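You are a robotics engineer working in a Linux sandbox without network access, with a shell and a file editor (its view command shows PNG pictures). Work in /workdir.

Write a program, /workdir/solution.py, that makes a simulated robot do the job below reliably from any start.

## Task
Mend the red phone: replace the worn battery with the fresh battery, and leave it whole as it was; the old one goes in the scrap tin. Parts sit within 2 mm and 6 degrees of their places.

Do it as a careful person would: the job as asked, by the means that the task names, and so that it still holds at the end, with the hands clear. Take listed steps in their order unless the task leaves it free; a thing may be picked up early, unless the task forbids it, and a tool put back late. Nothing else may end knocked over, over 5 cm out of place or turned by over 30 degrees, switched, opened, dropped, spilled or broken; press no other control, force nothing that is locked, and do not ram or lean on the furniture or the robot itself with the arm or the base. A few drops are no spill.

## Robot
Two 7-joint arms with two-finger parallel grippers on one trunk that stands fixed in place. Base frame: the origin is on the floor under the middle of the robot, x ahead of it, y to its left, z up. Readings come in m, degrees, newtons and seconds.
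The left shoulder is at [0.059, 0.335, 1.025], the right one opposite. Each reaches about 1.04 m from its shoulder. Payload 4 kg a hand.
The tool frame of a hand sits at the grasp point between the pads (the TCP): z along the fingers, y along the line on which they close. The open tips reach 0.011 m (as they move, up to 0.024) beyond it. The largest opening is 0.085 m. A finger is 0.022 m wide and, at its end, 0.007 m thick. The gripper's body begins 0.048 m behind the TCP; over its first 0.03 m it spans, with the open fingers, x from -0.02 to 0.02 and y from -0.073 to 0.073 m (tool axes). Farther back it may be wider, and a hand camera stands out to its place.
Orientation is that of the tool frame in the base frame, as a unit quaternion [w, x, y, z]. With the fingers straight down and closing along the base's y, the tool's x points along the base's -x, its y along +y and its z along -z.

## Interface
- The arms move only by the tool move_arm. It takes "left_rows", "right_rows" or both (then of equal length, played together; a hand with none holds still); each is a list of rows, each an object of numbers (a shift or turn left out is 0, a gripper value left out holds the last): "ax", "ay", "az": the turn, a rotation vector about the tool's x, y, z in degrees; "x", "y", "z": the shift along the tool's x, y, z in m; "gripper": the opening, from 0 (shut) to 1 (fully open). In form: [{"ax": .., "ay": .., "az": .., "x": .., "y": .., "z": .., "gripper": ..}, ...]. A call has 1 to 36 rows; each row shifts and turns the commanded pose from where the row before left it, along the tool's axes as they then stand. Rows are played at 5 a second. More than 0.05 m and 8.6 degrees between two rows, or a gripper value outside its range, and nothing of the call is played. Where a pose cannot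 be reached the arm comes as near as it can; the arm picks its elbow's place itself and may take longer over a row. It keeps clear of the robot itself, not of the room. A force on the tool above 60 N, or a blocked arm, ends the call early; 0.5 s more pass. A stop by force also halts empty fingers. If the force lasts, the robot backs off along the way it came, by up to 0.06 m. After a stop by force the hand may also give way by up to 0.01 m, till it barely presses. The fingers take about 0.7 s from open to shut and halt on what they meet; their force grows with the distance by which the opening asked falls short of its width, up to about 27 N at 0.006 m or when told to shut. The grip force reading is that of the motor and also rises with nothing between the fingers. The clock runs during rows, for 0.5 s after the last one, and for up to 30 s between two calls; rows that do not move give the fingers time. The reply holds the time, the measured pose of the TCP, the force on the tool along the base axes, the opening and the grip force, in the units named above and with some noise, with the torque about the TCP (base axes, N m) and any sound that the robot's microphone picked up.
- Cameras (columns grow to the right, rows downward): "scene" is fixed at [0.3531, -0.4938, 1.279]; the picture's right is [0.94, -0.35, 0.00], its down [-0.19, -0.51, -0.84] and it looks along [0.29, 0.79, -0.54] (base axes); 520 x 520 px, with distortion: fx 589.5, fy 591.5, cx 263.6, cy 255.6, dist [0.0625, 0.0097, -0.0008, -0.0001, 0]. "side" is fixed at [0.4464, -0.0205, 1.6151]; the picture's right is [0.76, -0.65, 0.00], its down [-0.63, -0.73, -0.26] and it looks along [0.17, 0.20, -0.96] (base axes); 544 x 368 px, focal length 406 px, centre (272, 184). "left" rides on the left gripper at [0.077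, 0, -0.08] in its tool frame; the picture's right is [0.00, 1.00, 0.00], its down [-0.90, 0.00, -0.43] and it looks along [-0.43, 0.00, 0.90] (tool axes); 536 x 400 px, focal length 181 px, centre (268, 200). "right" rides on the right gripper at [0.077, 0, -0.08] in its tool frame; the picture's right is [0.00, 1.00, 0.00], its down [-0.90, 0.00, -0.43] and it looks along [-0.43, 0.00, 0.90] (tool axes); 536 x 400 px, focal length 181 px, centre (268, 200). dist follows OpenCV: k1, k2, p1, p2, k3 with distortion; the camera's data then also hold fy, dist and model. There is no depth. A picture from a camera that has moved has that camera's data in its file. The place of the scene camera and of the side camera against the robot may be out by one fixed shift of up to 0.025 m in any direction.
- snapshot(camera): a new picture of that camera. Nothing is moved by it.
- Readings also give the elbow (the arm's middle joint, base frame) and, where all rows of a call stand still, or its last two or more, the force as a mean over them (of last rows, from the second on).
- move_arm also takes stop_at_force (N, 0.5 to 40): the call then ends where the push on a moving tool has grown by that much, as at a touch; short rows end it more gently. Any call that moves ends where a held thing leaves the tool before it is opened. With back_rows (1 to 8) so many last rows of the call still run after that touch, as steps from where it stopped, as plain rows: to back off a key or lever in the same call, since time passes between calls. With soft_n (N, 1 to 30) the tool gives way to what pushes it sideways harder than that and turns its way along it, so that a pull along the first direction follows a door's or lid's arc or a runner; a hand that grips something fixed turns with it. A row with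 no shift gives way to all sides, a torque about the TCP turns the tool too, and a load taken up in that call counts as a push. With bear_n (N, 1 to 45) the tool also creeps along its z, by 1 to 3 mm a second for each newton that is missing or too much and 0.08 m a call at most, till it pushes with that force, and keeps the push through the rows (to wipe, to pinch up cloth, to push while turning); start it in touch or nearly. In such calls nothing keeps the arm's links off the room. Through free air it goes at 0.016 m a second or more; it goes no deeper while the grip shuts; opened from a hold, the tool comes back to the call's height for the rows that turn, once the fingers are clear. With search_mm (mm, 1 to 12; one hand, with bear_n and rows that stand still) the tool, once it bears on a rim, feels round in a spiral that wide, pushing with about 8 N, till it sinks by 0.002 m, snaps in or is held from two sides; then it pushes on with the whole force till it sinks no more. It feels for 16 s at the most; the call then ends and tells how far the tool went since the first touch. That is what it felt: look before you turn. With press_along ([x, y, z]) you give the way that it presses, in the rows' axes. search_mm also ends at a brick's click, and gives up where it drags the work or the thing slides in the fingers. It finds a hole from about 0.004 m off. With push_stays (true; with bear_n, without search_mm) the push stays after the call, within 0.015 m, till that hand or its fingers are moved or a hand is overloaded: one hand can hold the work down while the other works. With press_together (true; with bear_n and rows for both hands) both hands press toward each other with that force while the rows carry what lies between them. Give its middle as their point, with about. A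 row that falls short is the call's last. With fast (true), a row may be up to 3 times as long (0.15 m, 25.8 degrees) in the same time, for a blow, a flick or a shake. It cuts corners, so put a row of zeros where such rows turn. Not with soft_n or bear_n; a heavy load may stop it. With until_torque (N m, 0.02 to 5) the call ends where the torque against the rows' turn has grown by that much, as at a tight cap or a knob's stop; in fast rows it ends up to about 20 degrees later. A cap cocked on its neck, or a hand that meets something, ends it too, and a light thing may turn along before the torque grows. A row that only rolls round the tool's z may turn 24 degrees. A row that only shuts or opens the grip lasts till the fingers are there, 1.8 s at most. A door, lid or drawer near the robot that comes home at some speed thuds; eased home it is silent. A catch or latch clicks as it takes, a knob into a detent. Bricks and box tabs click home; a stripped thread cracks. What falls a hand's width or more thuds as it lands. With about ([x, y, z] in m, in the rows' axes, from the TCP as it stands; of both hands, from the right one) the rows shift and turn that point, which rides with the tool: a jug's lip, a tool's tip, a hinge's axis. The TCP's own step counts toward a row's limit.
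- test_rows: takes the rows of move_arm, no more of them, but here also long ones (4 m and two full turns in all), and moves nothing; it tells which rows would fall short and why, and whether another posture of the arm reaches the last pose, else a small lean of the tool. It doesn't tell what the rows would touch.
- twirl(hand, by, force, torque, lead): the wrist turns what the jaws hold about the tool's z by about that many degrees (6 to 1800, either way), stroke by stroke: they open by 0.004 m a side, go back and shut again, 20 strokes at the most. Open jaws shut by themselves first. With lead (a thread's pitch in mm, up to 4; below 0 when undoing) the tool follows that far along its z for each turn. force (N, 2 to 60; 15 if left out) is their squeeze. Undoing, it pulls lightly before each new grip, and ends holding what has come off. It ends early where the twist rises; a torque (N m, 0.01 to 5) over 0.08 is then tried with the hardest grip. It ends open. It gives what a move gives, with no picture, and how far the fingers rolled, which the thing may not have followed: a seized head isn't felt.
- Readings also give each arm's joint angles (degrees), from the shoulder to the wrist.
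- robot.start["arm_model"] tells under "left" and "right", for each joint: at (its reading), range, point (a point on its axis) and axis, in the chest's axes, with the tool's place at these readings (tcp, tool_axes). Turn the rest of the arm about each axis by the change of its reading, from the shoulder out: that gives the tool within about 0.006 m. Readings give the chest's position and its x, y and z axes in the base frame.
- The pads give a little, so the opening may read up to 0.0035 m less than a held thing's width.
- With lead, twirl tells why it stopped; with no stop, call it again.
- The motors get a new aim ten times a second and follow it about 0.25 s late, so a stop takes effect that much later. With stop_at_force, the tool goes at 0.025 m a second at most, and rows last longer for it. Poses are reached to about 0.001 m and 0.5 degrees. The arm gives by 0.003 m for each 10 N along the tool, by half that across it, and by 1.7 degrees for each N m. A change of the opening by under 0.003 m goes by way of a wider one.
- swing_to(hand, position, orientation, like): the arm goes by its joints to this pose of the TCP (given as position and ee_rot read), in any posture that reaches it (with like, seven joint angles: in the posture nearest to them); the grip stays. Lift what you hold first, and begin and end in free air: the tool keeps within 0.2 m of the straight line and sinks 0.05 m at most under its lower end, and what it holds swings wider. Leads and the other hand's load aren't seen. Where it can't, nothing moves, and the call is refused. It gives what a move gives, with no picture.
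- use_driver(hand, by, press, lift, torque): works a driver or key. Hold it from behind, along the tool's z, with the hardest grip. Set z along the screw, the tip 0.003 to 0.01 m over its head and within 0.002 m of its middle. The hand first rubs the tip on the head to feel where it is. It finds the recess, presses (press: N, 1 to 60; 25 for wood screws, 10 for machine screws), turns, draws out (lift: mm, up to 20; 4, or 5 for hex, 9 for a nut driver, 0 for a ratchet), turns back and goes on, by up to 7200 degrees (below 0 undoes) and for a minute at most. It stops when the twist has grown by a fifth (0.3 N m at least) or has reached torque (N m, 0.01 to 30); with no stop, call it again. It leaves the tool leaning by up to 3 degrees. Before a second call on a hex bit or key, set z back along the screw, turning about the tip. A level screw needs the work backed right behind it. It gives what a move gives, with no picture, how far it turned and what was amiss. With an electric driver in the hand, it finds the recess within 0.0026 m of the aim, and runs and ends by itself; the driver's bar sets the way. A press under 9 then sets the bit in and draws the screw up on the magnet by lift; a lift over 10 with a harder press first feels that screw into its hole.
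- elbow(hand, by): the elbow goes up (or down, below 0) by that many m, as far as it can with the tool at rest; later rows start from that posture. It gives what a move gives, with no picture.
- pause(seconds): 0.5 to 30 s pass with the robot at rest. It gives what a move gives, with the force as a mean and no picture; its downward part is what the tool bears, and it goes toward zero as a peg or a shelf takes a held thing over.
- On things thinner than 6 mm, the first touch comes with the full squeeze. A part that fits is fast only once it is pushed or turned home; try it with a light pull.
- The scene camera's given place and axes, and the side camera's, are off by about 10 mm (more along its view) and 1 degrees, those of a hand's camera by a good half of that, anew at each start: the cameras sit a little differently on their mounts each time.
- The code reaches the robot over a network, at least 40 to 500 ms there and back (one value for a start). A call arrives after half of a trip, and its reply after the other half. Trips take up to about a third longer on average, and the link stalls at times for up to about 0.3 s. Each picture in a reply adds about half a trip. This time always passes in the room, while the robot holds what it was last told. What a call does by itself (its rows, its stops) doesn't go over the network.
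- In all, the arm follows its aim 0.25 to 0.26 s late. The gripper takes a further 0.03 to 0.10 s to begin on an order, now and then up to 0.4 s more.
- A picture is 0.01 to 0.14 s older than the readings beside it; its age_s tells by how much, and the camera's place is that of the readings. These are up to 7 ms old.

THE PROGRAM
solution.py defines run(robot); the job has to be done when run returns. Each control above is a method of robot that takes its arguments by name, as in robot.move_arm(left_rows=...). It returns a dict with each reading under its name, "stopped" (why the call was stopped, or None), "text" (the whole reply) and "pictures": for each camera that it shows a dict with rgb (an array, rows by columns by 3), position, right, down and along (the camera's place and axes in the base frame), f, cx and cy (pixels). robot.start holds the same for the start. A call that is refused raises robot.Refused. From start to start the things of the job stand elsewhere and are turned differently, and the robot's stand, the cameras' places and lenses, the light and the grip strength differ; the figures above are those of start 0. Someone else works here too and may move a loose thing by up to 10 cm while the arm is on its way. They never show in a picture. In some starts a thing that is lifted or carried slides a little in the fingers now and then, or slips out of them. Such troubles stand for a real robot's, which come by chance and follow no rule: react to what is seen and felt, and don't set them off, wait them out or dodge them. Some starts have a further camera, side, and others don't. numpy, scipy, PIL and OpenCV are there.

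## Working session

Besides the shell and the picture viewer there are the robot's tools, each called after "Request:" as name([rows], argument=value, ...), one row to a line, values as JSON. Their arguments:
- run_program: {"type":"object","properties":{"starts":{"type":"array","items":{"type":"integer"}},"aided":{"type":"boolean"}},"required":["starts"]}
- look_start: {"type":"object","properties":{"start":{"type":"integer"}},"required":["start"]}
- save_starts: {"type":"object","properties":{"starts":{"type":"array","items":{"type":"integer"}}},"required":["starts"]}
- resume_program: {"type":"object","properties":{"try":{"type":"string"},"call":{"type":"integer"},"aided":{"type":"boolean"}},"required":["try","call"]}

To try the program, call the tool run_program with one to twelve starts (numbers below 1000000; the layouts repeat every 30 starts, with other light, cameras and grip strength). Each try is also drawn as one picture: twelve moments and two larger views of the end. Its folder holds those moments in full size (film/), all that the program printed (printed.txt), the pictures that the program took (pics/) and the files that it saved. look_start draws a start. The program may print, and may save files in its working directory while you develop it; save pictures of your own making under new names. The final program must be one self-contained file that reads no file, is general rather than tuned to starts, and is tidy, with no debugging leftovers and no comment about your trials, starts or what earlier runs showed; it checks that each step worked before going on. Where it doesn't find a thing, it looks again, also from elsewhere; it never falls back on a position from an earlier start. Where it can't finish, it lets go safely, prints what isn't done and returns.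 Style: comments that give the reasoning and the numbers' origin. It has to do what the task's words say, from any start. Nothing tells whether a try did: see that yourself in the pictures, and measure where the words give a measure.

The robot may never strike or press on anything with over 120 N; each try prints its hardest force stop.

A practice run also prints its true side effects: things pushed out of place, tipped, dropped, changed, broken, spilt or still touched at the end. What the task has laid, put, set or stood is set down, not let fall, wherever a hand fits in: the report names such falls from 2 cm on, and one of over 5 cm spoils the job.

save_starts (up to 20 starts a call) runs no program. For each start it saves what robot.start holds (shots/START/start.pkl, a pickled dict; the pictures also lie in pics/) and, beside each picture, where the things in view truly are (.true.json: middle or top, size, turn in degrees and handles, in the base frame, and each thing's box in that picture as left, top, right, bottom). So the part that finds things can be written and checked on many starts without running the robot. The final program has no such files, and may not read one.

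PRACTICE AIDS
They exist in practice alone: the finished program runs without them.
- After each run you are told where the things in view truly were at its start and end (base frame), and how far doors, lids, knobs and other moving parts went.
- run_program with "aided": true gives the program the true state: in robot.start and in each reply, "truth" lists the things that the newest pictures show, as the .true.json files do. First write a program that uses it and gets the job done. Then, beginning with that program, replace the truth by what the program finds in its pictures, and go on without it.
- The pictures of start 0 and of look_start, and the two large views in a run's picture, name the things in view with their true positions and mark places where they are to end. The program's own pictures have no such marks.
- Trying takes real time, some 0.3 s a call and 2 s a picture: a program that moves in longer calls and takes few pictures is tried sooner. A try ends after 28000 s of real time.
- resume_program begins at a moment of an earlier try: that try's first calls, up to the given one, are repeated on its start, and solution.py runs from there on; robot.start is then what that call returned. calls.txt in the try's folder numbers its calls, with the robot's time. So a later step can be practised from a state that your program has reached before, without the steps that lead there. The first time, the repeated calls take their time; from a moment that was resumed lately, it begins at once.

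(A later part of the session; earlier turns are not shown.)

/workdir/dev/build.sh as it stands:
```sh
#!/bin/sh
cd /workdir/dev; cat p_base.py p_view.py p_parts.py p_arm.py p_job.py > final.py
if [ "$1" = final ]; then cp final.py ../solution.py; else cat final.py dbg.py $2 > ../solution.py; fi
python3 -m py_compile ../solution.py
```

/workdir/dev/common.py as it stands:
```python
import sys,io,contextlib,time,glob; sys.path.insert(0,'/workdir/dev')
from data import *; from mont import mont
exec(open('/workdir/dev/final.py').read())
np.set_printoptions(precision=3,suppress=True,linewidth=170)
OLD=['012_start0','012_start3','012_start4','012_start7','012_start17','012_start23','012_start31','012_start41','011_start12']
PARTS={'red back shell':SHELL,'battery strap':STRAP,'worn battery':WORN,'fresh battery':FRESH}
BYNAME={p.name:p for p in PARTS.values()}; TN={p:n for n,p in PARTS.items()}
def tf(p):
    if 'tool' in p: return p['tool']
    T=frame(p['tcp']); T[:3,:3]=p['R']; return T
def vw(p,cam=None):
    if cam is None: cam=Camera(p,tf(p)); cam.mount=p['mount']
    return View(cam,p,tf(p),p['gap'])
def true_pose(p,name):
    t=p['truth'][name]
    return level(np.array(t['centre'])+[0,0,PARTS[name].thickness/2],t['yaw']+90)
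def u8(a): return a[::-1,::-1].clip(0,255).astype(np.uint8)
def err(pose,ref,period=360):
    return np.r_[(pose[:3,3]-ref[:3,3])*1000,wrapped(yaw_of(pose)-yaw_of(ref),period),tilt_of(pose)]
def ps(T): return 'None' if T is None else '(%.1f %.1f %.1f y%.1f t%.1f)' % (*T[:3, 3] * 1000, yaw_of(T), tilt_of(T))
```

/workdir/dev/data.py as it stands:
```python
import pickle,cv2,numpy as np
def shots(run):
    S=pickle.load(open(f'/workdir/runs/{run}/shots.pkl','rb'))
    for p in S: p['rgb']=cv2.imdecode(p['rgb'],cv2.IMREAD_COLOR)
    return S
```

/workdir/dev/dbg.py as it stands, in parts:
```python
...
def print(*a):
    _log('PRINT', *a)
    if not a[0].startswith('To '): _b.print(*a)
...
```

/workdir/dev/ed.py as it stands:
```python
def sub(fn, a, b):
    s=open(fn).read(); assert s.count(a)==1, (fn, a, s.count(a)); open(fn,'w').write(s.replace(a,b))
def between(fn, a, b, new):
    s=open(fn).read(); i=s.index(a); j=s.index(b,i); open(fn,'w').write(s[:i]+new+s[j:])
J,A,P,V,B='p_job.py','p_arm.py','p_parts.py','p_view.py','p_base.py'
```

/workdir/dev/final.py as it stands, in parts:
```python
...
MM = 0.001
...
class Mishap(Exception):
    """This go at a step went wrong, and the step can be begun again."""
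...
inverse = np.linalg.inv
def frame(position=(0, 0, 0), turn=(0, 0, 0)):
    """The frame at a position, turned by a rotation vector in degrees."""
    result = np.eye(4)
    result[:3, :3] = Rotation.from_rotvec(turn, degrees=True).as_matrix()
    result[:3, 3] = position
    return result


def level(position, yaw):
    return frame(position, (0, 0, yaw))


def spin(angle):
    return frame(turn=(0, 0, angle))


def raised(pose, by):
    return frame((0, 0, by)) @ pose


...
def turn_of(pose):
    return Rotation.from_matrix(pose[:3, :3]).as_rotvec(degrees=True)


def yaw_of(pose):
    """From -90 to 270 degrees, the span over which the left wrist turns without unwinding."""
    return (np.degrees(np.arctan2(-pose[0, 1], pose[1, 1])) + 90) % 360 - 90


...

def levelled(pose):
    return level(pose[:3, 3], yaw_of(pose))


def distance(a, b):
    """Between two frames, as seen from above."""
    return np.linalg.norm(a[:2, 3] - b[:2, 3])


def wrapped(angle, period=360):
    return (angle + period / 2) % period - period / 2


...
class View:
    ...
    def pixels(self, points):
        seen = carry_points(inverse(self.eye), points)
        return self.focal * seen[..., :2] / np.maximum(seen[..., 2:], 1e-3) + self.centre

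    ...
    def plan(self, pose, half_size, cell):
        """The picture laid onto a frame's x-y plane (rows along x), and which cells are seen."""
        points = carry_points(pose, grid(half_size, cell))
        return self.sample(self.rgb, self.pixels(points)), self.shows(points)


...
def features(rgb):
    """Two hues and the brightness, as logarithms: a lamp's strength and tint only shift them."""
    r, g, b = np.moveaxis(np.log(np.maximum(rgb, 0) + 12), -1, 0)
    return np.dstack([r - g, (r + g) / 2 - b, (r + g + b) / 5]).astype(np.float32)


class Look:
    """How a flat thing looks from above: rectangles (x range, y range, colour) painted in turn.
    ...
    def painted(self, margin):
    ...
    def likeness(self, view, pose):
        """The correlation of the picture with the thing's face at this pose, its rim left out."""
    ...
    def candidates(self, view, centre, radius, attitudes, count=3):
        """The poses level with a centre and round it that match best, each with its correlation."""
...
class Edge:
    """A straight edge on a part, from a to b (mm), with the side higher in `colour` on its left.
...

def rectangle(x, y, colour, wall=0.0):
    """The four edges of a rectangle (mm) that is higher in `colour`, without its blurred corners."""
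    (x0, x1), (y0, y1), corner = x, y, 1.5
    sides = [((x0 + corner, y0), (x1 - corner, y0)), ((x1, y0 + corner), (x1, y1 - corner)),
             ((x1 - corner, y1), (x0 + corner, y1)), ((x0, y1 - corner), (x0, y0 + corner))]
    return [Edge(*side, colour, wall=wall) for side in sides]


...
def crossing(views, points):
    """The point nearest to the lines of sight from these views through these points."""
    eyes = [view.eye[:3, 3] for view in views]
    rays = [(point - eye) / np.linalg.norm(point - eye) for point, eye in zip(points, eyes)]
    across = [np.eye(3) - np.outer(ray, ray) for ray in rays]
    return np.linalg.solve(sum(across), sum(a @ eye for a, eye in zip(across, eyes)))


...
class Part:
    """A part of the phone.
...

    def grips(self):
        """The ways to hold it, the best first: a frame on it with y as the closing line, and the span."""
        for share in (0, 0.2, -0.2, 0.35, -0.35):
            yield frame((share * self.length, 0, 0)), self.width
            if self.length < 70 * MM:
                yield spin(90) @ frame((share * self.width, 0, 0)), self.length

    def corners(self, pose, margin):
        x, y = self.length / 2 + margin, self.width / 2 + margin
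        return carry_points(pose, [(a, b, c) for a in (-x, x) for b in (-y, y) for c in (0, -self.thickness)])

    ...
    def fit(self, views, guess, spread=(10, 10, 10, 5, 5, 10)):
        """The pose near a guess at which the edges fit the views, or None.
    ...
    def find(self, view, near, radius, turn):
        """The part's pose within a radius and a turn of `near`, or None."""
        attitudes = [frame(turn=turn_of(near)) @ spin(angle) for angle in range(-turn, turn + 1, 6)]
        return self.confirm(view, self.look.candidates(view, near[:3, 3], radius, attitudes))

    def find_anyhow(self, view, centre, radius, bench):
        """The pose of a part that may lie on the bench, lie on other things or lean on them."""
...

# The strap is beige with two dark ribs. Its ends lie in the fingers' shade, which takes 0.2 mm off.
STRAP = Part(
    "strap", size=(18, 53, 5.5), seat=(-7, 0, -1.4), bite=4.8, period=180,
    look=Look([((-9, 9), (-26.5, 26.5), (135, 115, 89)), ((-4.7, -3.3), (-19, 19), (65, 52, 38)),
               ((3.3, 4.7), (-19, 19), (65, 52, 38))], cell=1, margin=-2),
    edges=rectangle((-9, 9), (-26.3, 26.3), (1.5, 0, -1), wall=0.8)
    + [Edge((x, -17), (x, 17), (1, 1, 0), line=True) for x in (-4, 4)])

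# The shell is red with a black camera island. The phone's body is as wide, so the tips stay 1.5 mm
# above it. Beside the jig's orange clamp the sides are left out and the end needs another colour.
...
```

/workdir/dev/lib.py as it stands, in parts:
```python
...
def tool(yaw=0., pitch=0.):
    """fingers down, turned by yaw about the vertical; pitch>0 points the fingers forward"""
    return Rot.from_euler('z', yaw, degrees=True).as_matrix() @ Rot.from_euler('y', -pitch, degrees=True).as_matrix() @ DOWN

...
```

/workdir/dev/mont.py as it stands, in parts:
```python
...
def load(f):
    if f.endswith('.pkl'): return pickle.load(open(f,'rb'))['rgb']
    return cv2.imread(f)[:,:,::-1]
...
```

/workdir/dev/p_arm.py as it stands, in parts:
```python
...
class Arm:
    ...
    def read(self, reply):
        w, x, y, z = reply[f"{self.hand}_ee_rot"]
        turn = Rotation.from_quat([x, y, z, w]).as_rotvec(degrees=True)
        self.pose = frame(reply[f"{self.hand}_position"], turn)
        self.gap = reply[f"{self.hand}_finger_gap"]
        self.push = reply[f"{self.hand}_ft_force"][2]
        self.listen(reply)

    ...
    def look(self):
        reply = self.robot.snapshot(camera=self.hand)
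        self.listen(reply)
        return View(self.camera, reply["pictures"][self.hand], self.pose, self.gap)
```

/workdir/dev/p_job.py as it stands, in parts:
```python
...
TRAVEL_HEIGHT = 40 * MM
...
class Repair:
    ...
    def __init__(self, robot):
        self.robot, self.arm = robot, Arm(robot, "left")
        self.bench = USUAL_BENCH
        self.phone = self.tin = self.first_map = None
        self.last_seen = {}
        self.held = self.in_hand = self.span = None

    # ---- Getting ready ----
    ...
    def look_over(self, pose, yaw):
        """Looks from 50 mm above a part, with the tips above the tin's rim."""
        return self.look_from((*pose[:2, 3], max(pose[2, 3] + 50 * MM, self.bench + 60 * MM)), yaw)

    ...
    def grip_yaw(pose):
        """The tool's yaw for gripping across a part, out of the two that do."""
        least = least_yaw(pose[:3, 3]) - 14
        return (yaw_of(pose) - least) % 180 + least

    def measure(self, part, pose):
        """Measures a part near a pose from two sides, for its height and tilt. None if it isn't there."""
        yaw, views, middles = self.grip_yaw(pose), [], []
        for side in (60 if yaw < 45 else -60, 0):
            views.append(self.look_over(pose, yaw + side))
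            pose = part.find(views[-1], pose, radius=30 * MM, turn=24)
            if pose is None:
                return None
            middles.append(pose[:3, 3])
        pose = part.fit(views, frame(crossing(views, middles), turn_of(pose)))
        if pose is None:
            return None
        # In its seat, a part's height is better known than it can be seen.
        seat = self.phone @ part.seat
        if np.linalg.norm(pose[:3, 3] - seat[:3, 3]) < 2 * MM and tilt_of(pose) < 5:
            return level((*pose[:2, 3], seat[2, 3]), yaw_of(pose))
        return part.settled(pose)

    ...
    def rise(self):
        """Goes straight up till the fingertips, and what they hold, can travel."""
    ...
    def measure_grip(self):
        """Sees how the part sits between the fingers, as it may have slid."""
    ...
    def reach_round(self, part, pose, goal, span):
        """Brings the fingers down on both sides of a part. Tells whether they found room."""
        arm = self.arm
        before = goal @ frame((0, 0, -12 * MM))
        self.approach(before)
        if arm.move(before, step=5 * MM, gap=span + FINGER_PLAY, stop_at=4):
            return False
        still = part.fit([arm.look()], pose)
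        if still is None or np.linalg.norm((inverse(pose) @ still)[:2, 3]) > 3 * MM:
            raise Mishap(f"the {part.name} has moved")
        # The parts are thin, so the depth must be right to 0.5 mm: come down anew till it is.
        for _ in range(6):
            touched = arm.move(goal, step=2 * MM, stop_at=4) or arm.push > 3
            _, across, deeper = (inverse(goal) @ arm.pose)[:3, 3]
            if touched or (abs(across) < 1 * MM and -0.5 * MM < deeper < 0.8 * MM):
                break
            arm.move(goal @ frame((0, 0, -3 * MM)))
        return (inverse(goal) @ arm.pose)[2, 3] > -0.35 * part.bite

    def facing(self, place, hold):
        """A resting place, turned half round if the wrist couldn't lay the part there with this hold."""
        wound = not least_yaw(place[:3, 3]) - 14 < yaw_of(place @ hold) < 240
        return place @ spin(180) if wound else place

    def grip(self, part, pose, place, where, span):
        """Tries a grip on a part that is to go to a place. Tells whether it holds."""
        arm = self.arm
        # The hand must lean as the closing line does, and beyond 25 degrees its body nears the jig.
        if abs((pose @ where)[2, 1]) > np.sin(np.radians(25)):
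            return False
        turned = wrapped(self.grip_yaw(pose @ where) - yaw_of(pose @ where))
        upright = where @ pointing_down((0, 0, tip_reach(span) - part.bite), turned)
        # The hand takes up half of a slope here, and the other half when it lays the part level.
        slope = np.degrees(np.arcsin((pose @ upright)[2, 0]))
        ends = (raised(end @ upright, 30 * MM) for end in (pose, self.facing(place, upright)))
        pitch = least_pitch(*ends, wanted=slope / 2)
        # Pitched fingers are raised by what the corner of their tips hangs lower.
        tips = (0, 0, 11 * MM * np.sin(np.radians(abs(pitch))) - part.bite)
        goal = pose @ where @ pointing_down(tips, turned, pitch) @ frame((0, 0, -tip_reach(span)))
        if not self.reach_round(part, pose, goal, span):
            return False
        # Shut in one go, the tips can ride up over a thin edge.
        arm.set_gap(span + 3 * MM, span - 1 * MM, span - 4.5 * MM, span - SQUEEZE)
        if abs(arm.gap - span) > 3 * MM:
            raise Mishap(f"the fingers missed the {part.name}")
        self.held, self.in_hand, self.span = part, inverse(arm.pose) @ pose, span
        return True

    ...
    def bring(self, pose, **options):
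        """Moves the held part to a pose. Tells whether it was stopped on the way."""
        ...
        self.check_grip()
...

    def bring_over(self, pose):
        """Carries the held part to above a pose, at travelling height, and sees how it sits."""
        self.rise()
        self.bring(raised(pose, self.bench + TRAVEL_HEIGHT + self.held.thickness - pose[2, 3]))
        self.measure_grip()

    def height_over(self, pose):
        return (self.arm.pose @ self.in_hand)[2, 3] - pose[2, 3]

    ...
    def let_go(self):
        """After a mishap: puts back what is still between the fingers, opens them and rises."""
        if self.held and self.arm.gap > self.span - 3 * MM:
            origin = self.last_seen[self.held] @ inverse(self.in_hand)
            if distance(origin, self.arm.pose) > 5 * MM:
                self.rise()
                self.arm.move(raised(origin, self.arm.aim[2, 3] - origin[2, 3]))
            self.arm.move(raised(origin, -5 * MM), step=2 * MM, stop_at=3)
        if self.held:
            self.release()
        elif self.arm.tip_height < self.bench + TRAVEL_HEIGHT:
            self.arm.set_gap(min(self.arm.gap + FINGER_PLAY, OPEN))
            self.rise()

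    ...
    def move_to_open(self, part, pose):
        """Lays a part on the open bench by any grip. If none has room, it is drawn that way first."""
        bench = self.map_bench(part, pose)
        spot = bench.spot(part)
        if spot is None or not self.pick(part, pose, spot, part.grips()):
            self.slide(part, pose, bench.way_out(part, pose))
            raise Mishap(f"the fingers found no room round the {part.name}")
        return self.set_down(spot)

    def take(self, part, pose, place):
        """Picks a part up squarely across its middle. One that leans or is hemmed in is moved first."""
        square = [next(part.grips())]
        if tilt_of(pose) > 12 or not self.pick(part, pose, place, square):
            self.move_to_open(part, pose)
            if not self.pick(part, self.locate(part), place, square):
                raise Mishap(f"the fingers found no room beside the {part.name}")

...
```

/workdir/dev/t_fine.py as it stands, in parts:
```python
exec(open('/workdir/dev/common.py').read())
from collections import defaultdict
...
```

View /tmp/m.png

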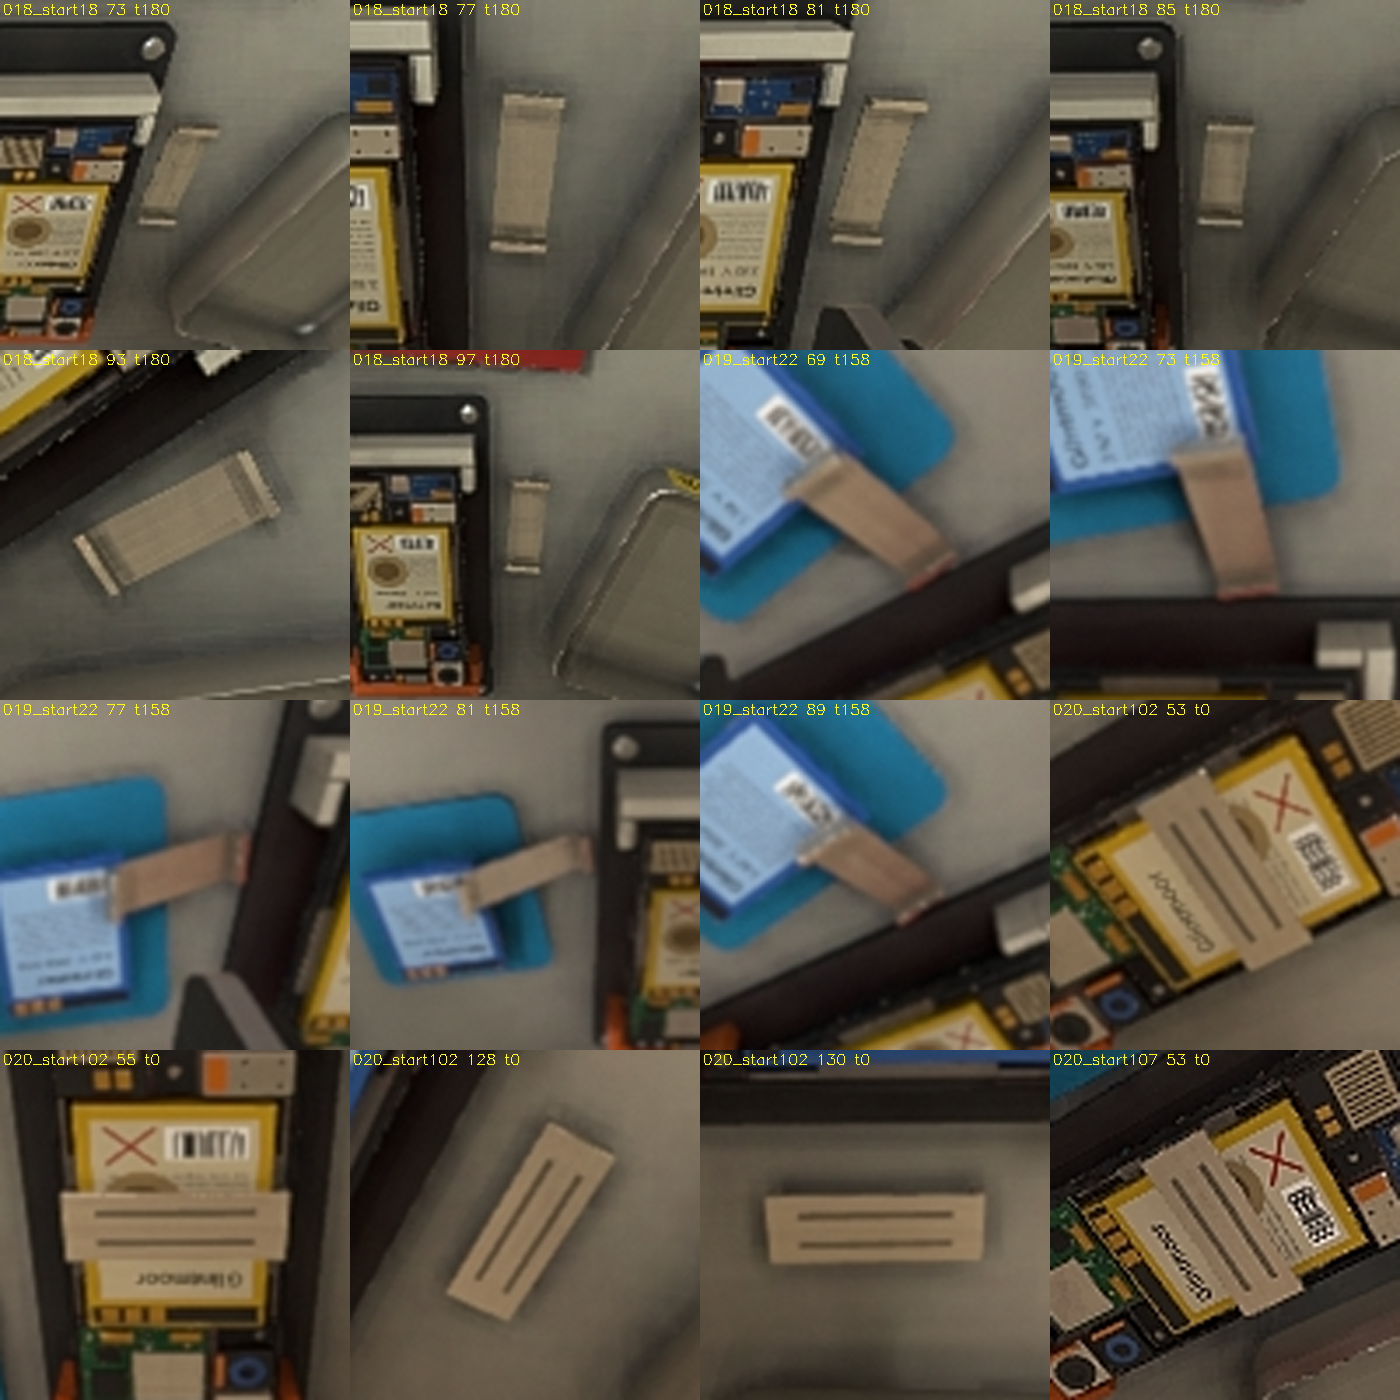

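```bash
cd /workdir/dev; cat > /tmp/v5.py <<'EOF'
exec(open('/workdir/dev/common.py').read())
import collections
D=pickle.load(open('/tmp/strap.pkl','rb'))
pairs=[]
for a,b in zip(D,D[1:]):
    t=a['truth']['battery strap']
    if a['run']==b['run'] and b['n']-a['n']==2 and all('measure/look_over' in p['tag'] for p in (a,b)) and t['tilt']<90 and abs(wrapped(yaw_of(a['tool'])-yaw_of(b['tool'])))>40:
        if np.linalg.norm(a['tool'][:2,3]-t['centre'][:2])<0.02: pairs.append((a,b))
def V(p):
    q=dict(p); q['rgb']=cv2.imdecode(p['rgb'],cv2.IMREAD_COLOR); return vw(q)
def ref(t,vs):
    c=[frame(t['centre'])@spin(t['yaw']+90)@frame(turn=(s*t['tilt'],0,0))@frame((0,0,0.00275)) for s in (1,-1)]
    return max(c,key=lambda T:sum(STRAP.look.candidates(v,T[:3,3],0.004,[frame(turn=turn_of(T))],1)[0][0] for v in vs))
C=(1.5,0,-1)
ribs=[Edge((x, -17), (x, 17), (1, 1, 0), line=True) for x in (-4, 4)]
def outline(w,end=26.3):
    e=rectangle((-9, 9), (-end, end), C, wall=0.8)
    for k in (0,2): e[k].wall=w*MM
    return e
def ribends(n=4,y=19):
    e=[]
    for x in (-4,4):
        e+=[Edge((x-0.8,-y),(x+0.8,-y),(-1,-1,0))]*n+[Edge((x+0.8,y),(x-0.8,y),(-1,-1,0))]*n
    return e
VAR={'old':outline(0.8)+ribs,'wall':outline(5.5)+ribs,'wall+ends':outline(5.5)+ribs+ribends()}
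R=collections.defaultdict(list); rng=np.random.default_rng(0); cnt=collections.Counter()
for a,b in pairs:
    t=a['truth']['battery strap']; cnt[a['run'],t['tilt']]+=1
    if cnt[a['run'],t['tilt']]>3: continue
    vs=[V(a),V(b)]; T=ref(t,vs)
    g0=T@frame(rng.normal(0,0.003,3),rng.normal(0,4,3))
    line='%s %d t%d '%(a['run'],a['n'],t['tilt'])
    for k,e in VAR.items():
        STRAP.edges=e; STRAP.look.enough=0.3
        pose=g0; mids=[]; lk=[]
        for v in vs:
            pose=STRAP.find(v,pose,0.03,24)
            if pose is None: break
            mids.append(pose[:3,3]); lk.append(STRAP.look.likeness(v,pose))
        f=None if pose is None else STRAP.fit(vs,frame(crossing(vs,mids),turn_of(pose)))
        if f is None: line+='| %-44s'%'None'; continue
        d=inverse(T)@f; r=np.r_[d[:3,3]*1000,turn_of(d)]
        R[k,t['tilt']>1].append(r)
        line+='| %s %s'%(' '.join('%4.1f'%x for x in r),' '.join('%.2f'%x for x in lk))
    if t['tilt']>1: print(line)
for k,r in R.items(): print(k,len(r),np.mean(r,0),np.std(r,0))
EOF
time python3 /tmp/v5.py
```

```text
019_start14 379 t3 | -0.4  0.6  0.4 -1.8 -0.5  0.1 0.91 0.88| -0.5  0.2  0.8  0.4  0.2  0.9 0.89 0.88| -0.4  0.5  0.3 -1.0 -0.7  0.4 0.91 0.88
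019_start14 397 t36 |  0.6  0.5  0.0 -0.4  4.9  0.1 0.84 0.88|  0.5  0.3  0.1  0.3  4.9  0.5 0.84 0.84|  0.6  0.4 -0.1 -0.1  4.7  0.3 0.84 0.85
019_start19 278 t34 |  0.8  0.8 -0.9  0.6 -1.5  0.8 0.70 0.87|  1.3  2.5 -1.7 -0.1 -2.4  0.5 0.87 0.89|  0.9  1.7 -1.0 -0.0 -1.8  0.5 0.74 0.90
021_start14 153 t34 | -0.3 -0.4 -0.1  0.5 -0.3  0.1 0.86 0.91| -0.2 -0.3 -0.2  0.1 -0.3 -0.1 0.86 0.91| -0.3 -0.3 -0.1  0.2 -0.2 -0.0 0.87 0.91
021_start14 183 t34 |  0.6 -1.0 -1.8 -0.1 -3.3 -0.4 0.88 0.89|  0.7 -0.7 -1.8 -0.9 -3.4 -0.8 0.88 0.85|  0.6 -0.8 -1.7 -0.5 -3.2 -0.5 0.88 0.85
021_start21 163 t35 | None                                        | None                                        | None                                        
021_start21 176 t35 |  1.0 -0.9 -3.4  5.7 -0.2  3.9 0.80 0.88|  0.4  1.5 -2.5  0.9  0.0  0.5 0.89 0.87| -0.0  0.6 -1.9  0.9  0.8  0.5 0.89 0.89
021_start22 553 t7 |  0.4 -0.0 -0.1  0.9 -0.3  0.6 0.72 0.59|  0.4 -0.2 -0.2  1.3 -0.3  0.8 0.76 0.59|  0.3  0.1 -0.0  0.1 -0.3  0.3 0.73 0.60
021_start22 559 t7 |  0.7  0.1 -0.6  0.8 -0.8  0.5 0.74 0.59|  0.7 -0.2 -0.7  1.6 -0.8  0.9 0.73 0.59|  0.7  0.3 -0.7  0.4 -0.7  0.3 0.74 0.59
021_start22 581 t7 |  0.3 -0.1  0.4  0.4 -0.2  0.2 0.73 0.57|  0.3 -0.2  0.3  0.8 -0.4  0.4 0.73 0.57|  0.3  0.1  0.4 -0.1 -0.3 -0.0 0.74 0.58
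021_start24 71 t35 |  0.5  0.3 -0.2 -0.3  4.5  0.3 0.92 0.80|  0.5  0.3 -0.2 -0.3  4.5  0.3 0.91 0.92|  0.6  0.2 -0.3  0.2  4.4  0.6 0.92 0.92
021_start24 88 t35 |  0.5 -0.1 -0.5  1.0  4.5  1.1 0.92 0.79|  0.4  0.1 -0.5  0.4  4.5  0.7 0.92 0.91|  0.4  0.1 -0.4  0.3  4.6  0.6 0.92 0.92
021_start24 101 t35 |  0.1 -1.4  0.1  2.4  5.0  2.4 0.59 0.85|  0.3  0.0 -0.3 -0.1  4.7  0.5 0.90 0.93|  0.2  0.1 -0.2  0.0  4.7  0.6 0.91 0.93
('old', False) 53 [ 0.018 -0.178 -0.863  0.317  0.778  0.154] [0.244 0.316 0.6   0.886 1.2   0.49 ]
('wall', False) 53 [-0.014  0.055 -0.783 -0.318  0.699 -0.108] [0.298 0.486 0.705 1.218 1.249 0.566]
('wall+ends', False) 53 [ 0.002 -0.081 -0.822  0.014  0.666  0.03 ] [0.226 0.282 0.534 0.546 1.077 0.366]
('old', True) 12 [ 0.4   -0.147 -0.567  0.809  0.976  0.813] [0.399 0.661 1.037 1.758 2.779 1.154]
('wall', True) 12 [ 0.391  0.279 -0.562  0.369  0.928  0.41 ] [0.424 0.839 0.922 0.671 2.796 0.444]
('wall+ends', True) 12 [ 0.331  0.258 -0.474  0.028  1.001  0.283] [0.368 0.566 0.692 0.446 2.715 0.323]
real	3m16.787s
user	3m3.583s
sys	0m2.765s
```

```bash
cd /workdir/dev; python3 - <<'EOF'
from ed import *
between(P,"# The strap is beige","# The shell is red",'''# The strap is a thin beige plate with two dark ribs, on a leg at each end. Its ends lie in the
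# fingers' shade, which takes 0.2 mm off. The ribs' short ends count fourfold: they are always sharp.
STRAP = Part(
    "strap", size=(18, 53, 5.5), seat=(-7, 0, -1.4), bite=4.8, period=180,
    look=Look([((-9, 9), (-26.5, 26.5), (135, 115, 89)), ((-4.7, -3.3), (-19, 19), (65, 52, 38)),
               ((3.3, 4.7), (-19, 19), (65, 52, 38))], cell=1, margin=-2),
    edges=rectangle((-9, 9), (-26.3, 26.3), (1.5, 0, -1), walls=(5.5, 0.8))
    + [Edge((x, -17), (x, 17), (1, 1, 0), line=True) for x in (-4, 4)]
    + [Edge((x - 0.8 * end, 19 * end), (x + 0.8 * end, 19 * end), (1, 1, 0)) for x in (-4, 4) for end in (-1, 1)] * 4)

''')
sub(V,"def rectangle(x, y, colour, wall=0.0):","def rectangle(x, y, colour, walls=(0, 0)):")
sub(V,"[Edge(*side, colour, wall=wall) for side in sides]","[Edge(*side, colour, wall=wall) for side, wall in zip(sides, 2 * walls)]")
EOF
./build.sh dev drop.py
cat > /tmp/v6.py <<'EOF'
exec(open('/workdir/dev/common.py').read())
import collections
def lik2(self, view, pose, k):
    rgb, seen = view.plan(pose, self.half_size - self.cell, self.cell)
    if seen.mean() < 0.7: return 0.0
    weight = np.dstack([seen] * 3).astype(np.float32)
    near = cv2.GaussianBlur(weight, (0, 0), 15 * MM / self.cell) + 1e-6
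    face=self.painted(-self.cell); pic=features(rgb)
    mid=np.median(pic[seen],axis=0); lim=k*np.abs(face-np.median(face,axis=(0,1))).max()
    pic=np.clip(pic-mid,-lim,lim)
    a, b = ((image - cv2.GaussianBlur(image * weight, (0, 0), 15 * MM / self.cell) / near)[seen] for image in (pic, face))
    return np.sum(a * b) / np.sqrt(np.sum(a * a) * np.sum(b * b) + 1e-9)
D=pickle.load(open('/tmp/strap.pkl','rb'))
sel=[p for p in D if 'search/look_from' in p['tag'] and 'measure' not in p['tag']]
sel=sel[int(sys.argv[1])::6]
for p in sel:
    p['rgb']=cv2.imdecode(p['rgb'],cv2.IMREAD_COLOR); v=vw(p); t=p['truth']['battery strap']; res=[]
    def confirm(view,cands):
        for _,g in cands:
            f=STRAP.fit([view],g)
            if f is not None: res.append((np.linalg.norm(v.pixels(f[:3,3])-v.pixels(np.array(t['centre'])))<8 and t['tilt']<90,STRAP.look.likeness(view,f),lik2(STRAP.look,view,f,1),lik2(STRAP.look,view,f,0.6)))
    STRAP.confirm=confirm
    STRAP.find_anyhow(v,v.tool[:3,3],0.11,p['bench'])
    r=np.array(res+[(0,0,0,0),(1,0,0,0)])
    print(p['run'],p['n'],'t%d'%t['tilt'],'true',r[r[:,0]==1,1:].max(0),'false',r[r[:,0]==0,1:].max(0),flush=True)
EOF
export OMP_NUM_THREADS=1 OPENBLAS_NUM_THREADS=1; (timeout 500 python3 /tmp/v6.py 0 > /tmp/a.txt & timeout 500 python3 /tmp/v6.py 3 > /tmp/b.txt; wait); cat /tmp/a.txt /tmp/b.txt | sort
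```

```text
018_start14 188 t27 true [0.86  0.811 0.718] false [0.459 0.541 0.498]
018_start16 115 t0 true [0.818 0.818 0.818] false [0.165 0.217 0.238]
018_start18 79 t180 true [0. 0. 0.] false [0.302 0.317 0.318]
018_start18 85 t180 true [0 0 0] false [0 0 0]
018_start18 91 t180 true [0. 0. 0.] false [0. 0. 0.]
018_start20 148 t0 true [0.881 0.881 0.86 ] false [0. 0. 0.]
018_start20 154 t0 true [0.913 0.913 0.877] false [0. 0. 0.]
018_start20 160 t0 true [0 0 0] false [0 0 0]
018_start20 166 t0 true [0.864 0.864 0.859] false [0. 0. 0.]
019_start19 272 t34 true [0.711 0.684 0.584] false [0.635 0.604 0.523]
019_start22 73 t158 true [0 0 0] false [0 0 0]
019_start22 79 t158 true [0 0 0] false [0 0 0]
019_start22 85 t158 true [0 0 0] false [0 0 0]
019_start22 91 t158 true [0 0 0] false [0 0 0]
021_start14 151 t34 true [0.837 0.786 0.673] false [0.114 0.131 0.125]
021_start14 293 t146 true [0. 0. 0.] false [0.342 0.332 0.321]
021_start14 299 t146 true [0. 0. 0.] false [0. 0. 0.]
021_start14 305 t146 true [0 0 0] false [0 0 0]
021_start14 311 t146 true [0. 0. 0.] false [0.187 0.146 0.107]
021_start19 71 t0 true [0.855 0.821 0.72 ] false [0.661 0.658 0.585]
021_start21 161 t35 true [0.875 0.819 0.694] false [0.624 0.589 0.508]
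021_start21 211 t180 true [0. 0. 0.] false [0.411 0.371 0.311]
021_start21 217 t180 true [0. 0. 0.] false [0.083 0.085 0.067]
021_start21 223 t180 true [0. 0. 0.] false [0.345 0.39  0.392]
021_start21 229 t180 true [0 0 0] false [0 0 0]
021_start22 563 t7 true [0.899 0.899 0.873] false [0.278 0.299 0.265]
021_start22 573 t7 true [0.562 0.562 0.563] false [0.487 0.487 0.485]
021_start22 579 t7 true [0.847 0.845 0.798] false [0.471 0.474 0.465]
021_start22 589 t7 true [0.442 0.479 0.512] false [0. 0. 0.]
021_start24 139 t35 true [0.876 0.876 0.803] false [0.641 0.693 0.659]
021_start26 153 t0 true [0.914 0.907 0.799] false [0.633 0.627 0.604]
```

```bash
cd /workdir/dev; python3 - <<'EOF'
from ed import *
between(P,"    def grips(self):","    def corners(",'''    def grips(self, pose):
        """The ways to hold it, the best first: a frame on it with y as the closing line, and the span."""
        grips = []
        for share in (0, 0.2, -0.2, 0.35, -0.35):
            grips.append((frame((share * self.length, 0, 0)), self.width))
            if self.length < 70 * MM:
                grips.append((spin(90) @ frame((share * self.width, 0, 0)), self.length))
        # The hand must roll as the closing line slopes, and beyond 36 degrees its body nears the bench.
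        return [(where, span) for least, most in ((0, 15), (15, 36))
                for where, span in grips if least <= roll_of(pose @ where) < most]

''')
sub(B,'''def levelled(pose):''','''def roll_of(pose):
    """The slope of the y axis."""
    return np.degrees(np.arcsin(min(1.0, abs(pose[2, 1]))))


def levelled(pose):''')
sub(J,'''        # The hand must lean as the closing line does, and beyond 25 degrees its body nears the jig.
        if abs((pose @ where)[2, 1]) > np.sin(np.radians(25)):
            return False
''','')
sub(J,"spot, part.grips())","spot, part.grips(pose))")
sub(J,"square = [next(part.grips())]","square = [(frame(), part.width)]")
between(J,"        yaw, views, middles = self.grip_yaw","        pose = part.fit(views, frame(crossing",'''        views, middles = [], []
        # The second view is from about where the hand will grip. A third helps where one is spoilt.
        for count, yaw in enumerate((60, 0, 130) if self.grip_yaw(pose) < 45 else (30, 90, 150)):
            view = self.look_over(pose, yaw)
            found = part.find(view, pose, radius=30 * MM, turn=24)
            if found is not None:
                pose, views, middles = found, views + [view], middles + [found[:3, 3]]
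            if count and len(views) != 1:
                break
        if len(views) < 2:
            return None
''')
sub(J,'''        still = part.fit([arm.look()], pose)
        if still is None or np.linalg.norm((inverse(pose) @ still)[:2, 3]) > 3 * MM:
            raise Mishap(f"the {part.name} has moved")
''','''        view = arm.look()
        still = part.fit([view], pose)
        if still is None or np.linalg.norm(view.pixels(still[:3, 3]) - view.pixels(pose[:3, 3])) > 5:
            raise Mishap(f"the {part.name} has moved")
''')
sub(J,'''        return (inverse(goal) @ arm.pose)[2, 3] > -0.35 * part.bite
''','''        # A third of the bite can be spared, and more where a rolled hand's lower finger meets the bench.
        return (inverse(goal) @ arm.pose)[2, 3] > -0.35 * part.bite - 3 * MM * roll_of(goal) / 60
''')
sub(J,"        self.held = self.in_hand = self.span = None\n","        self.held = self.in_hand = self.span = self.gripped_at = None\n")
sub(J,"self.held, self.in_hand, self.span = part, inverse(arm.pose) @ pose, span","self.held, self.span, self.gripped_at, self.in_hand = part, span, arm.pose, inverse(arm.pose) @ pose")
sub(J,'''            origin = self.last_seen[self.held] @ inverse(self.in_hand)
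''','''            origin = self.gripped_at
''')
between(J,"    def bring_over(self","    def height_over",'''    def bring_over(self, place):
        """Carries the held part to above a place, at travelling height, and sees how it sits."""
        self.rise()
        here, height = self.arm.pose @ self.in_hand, self.bench + TRAVEL_HEIGHT + self.held.thickness
        # A part that slips askew over the phone's edge lands badly, so it is turned clear of the phone.
        near, far = sorted((here, place), key=lambda pose: distance(pose, self.phone))
        if distance(near, self.phone) < 20 * MM and abs(wrapped(yaw_of(far) - yaw_of(near), 180)) > 20:
            self.bring(self.facing(level((*far[:2, 3], height), yaw_of(self.phone)), inverse(self.in_hand)))
        self.bring(raised(place, height - place[2, 3]))
        self.measure_grip()

''')
EOF
sed -i 's/^_SEED = .*/_SEED = 4/; s/^_P_DROP = [0-9.]*/_P_DROP = 0.009/' drop.py; ./build.sh dev drop.py
```

```text
(no output)
```

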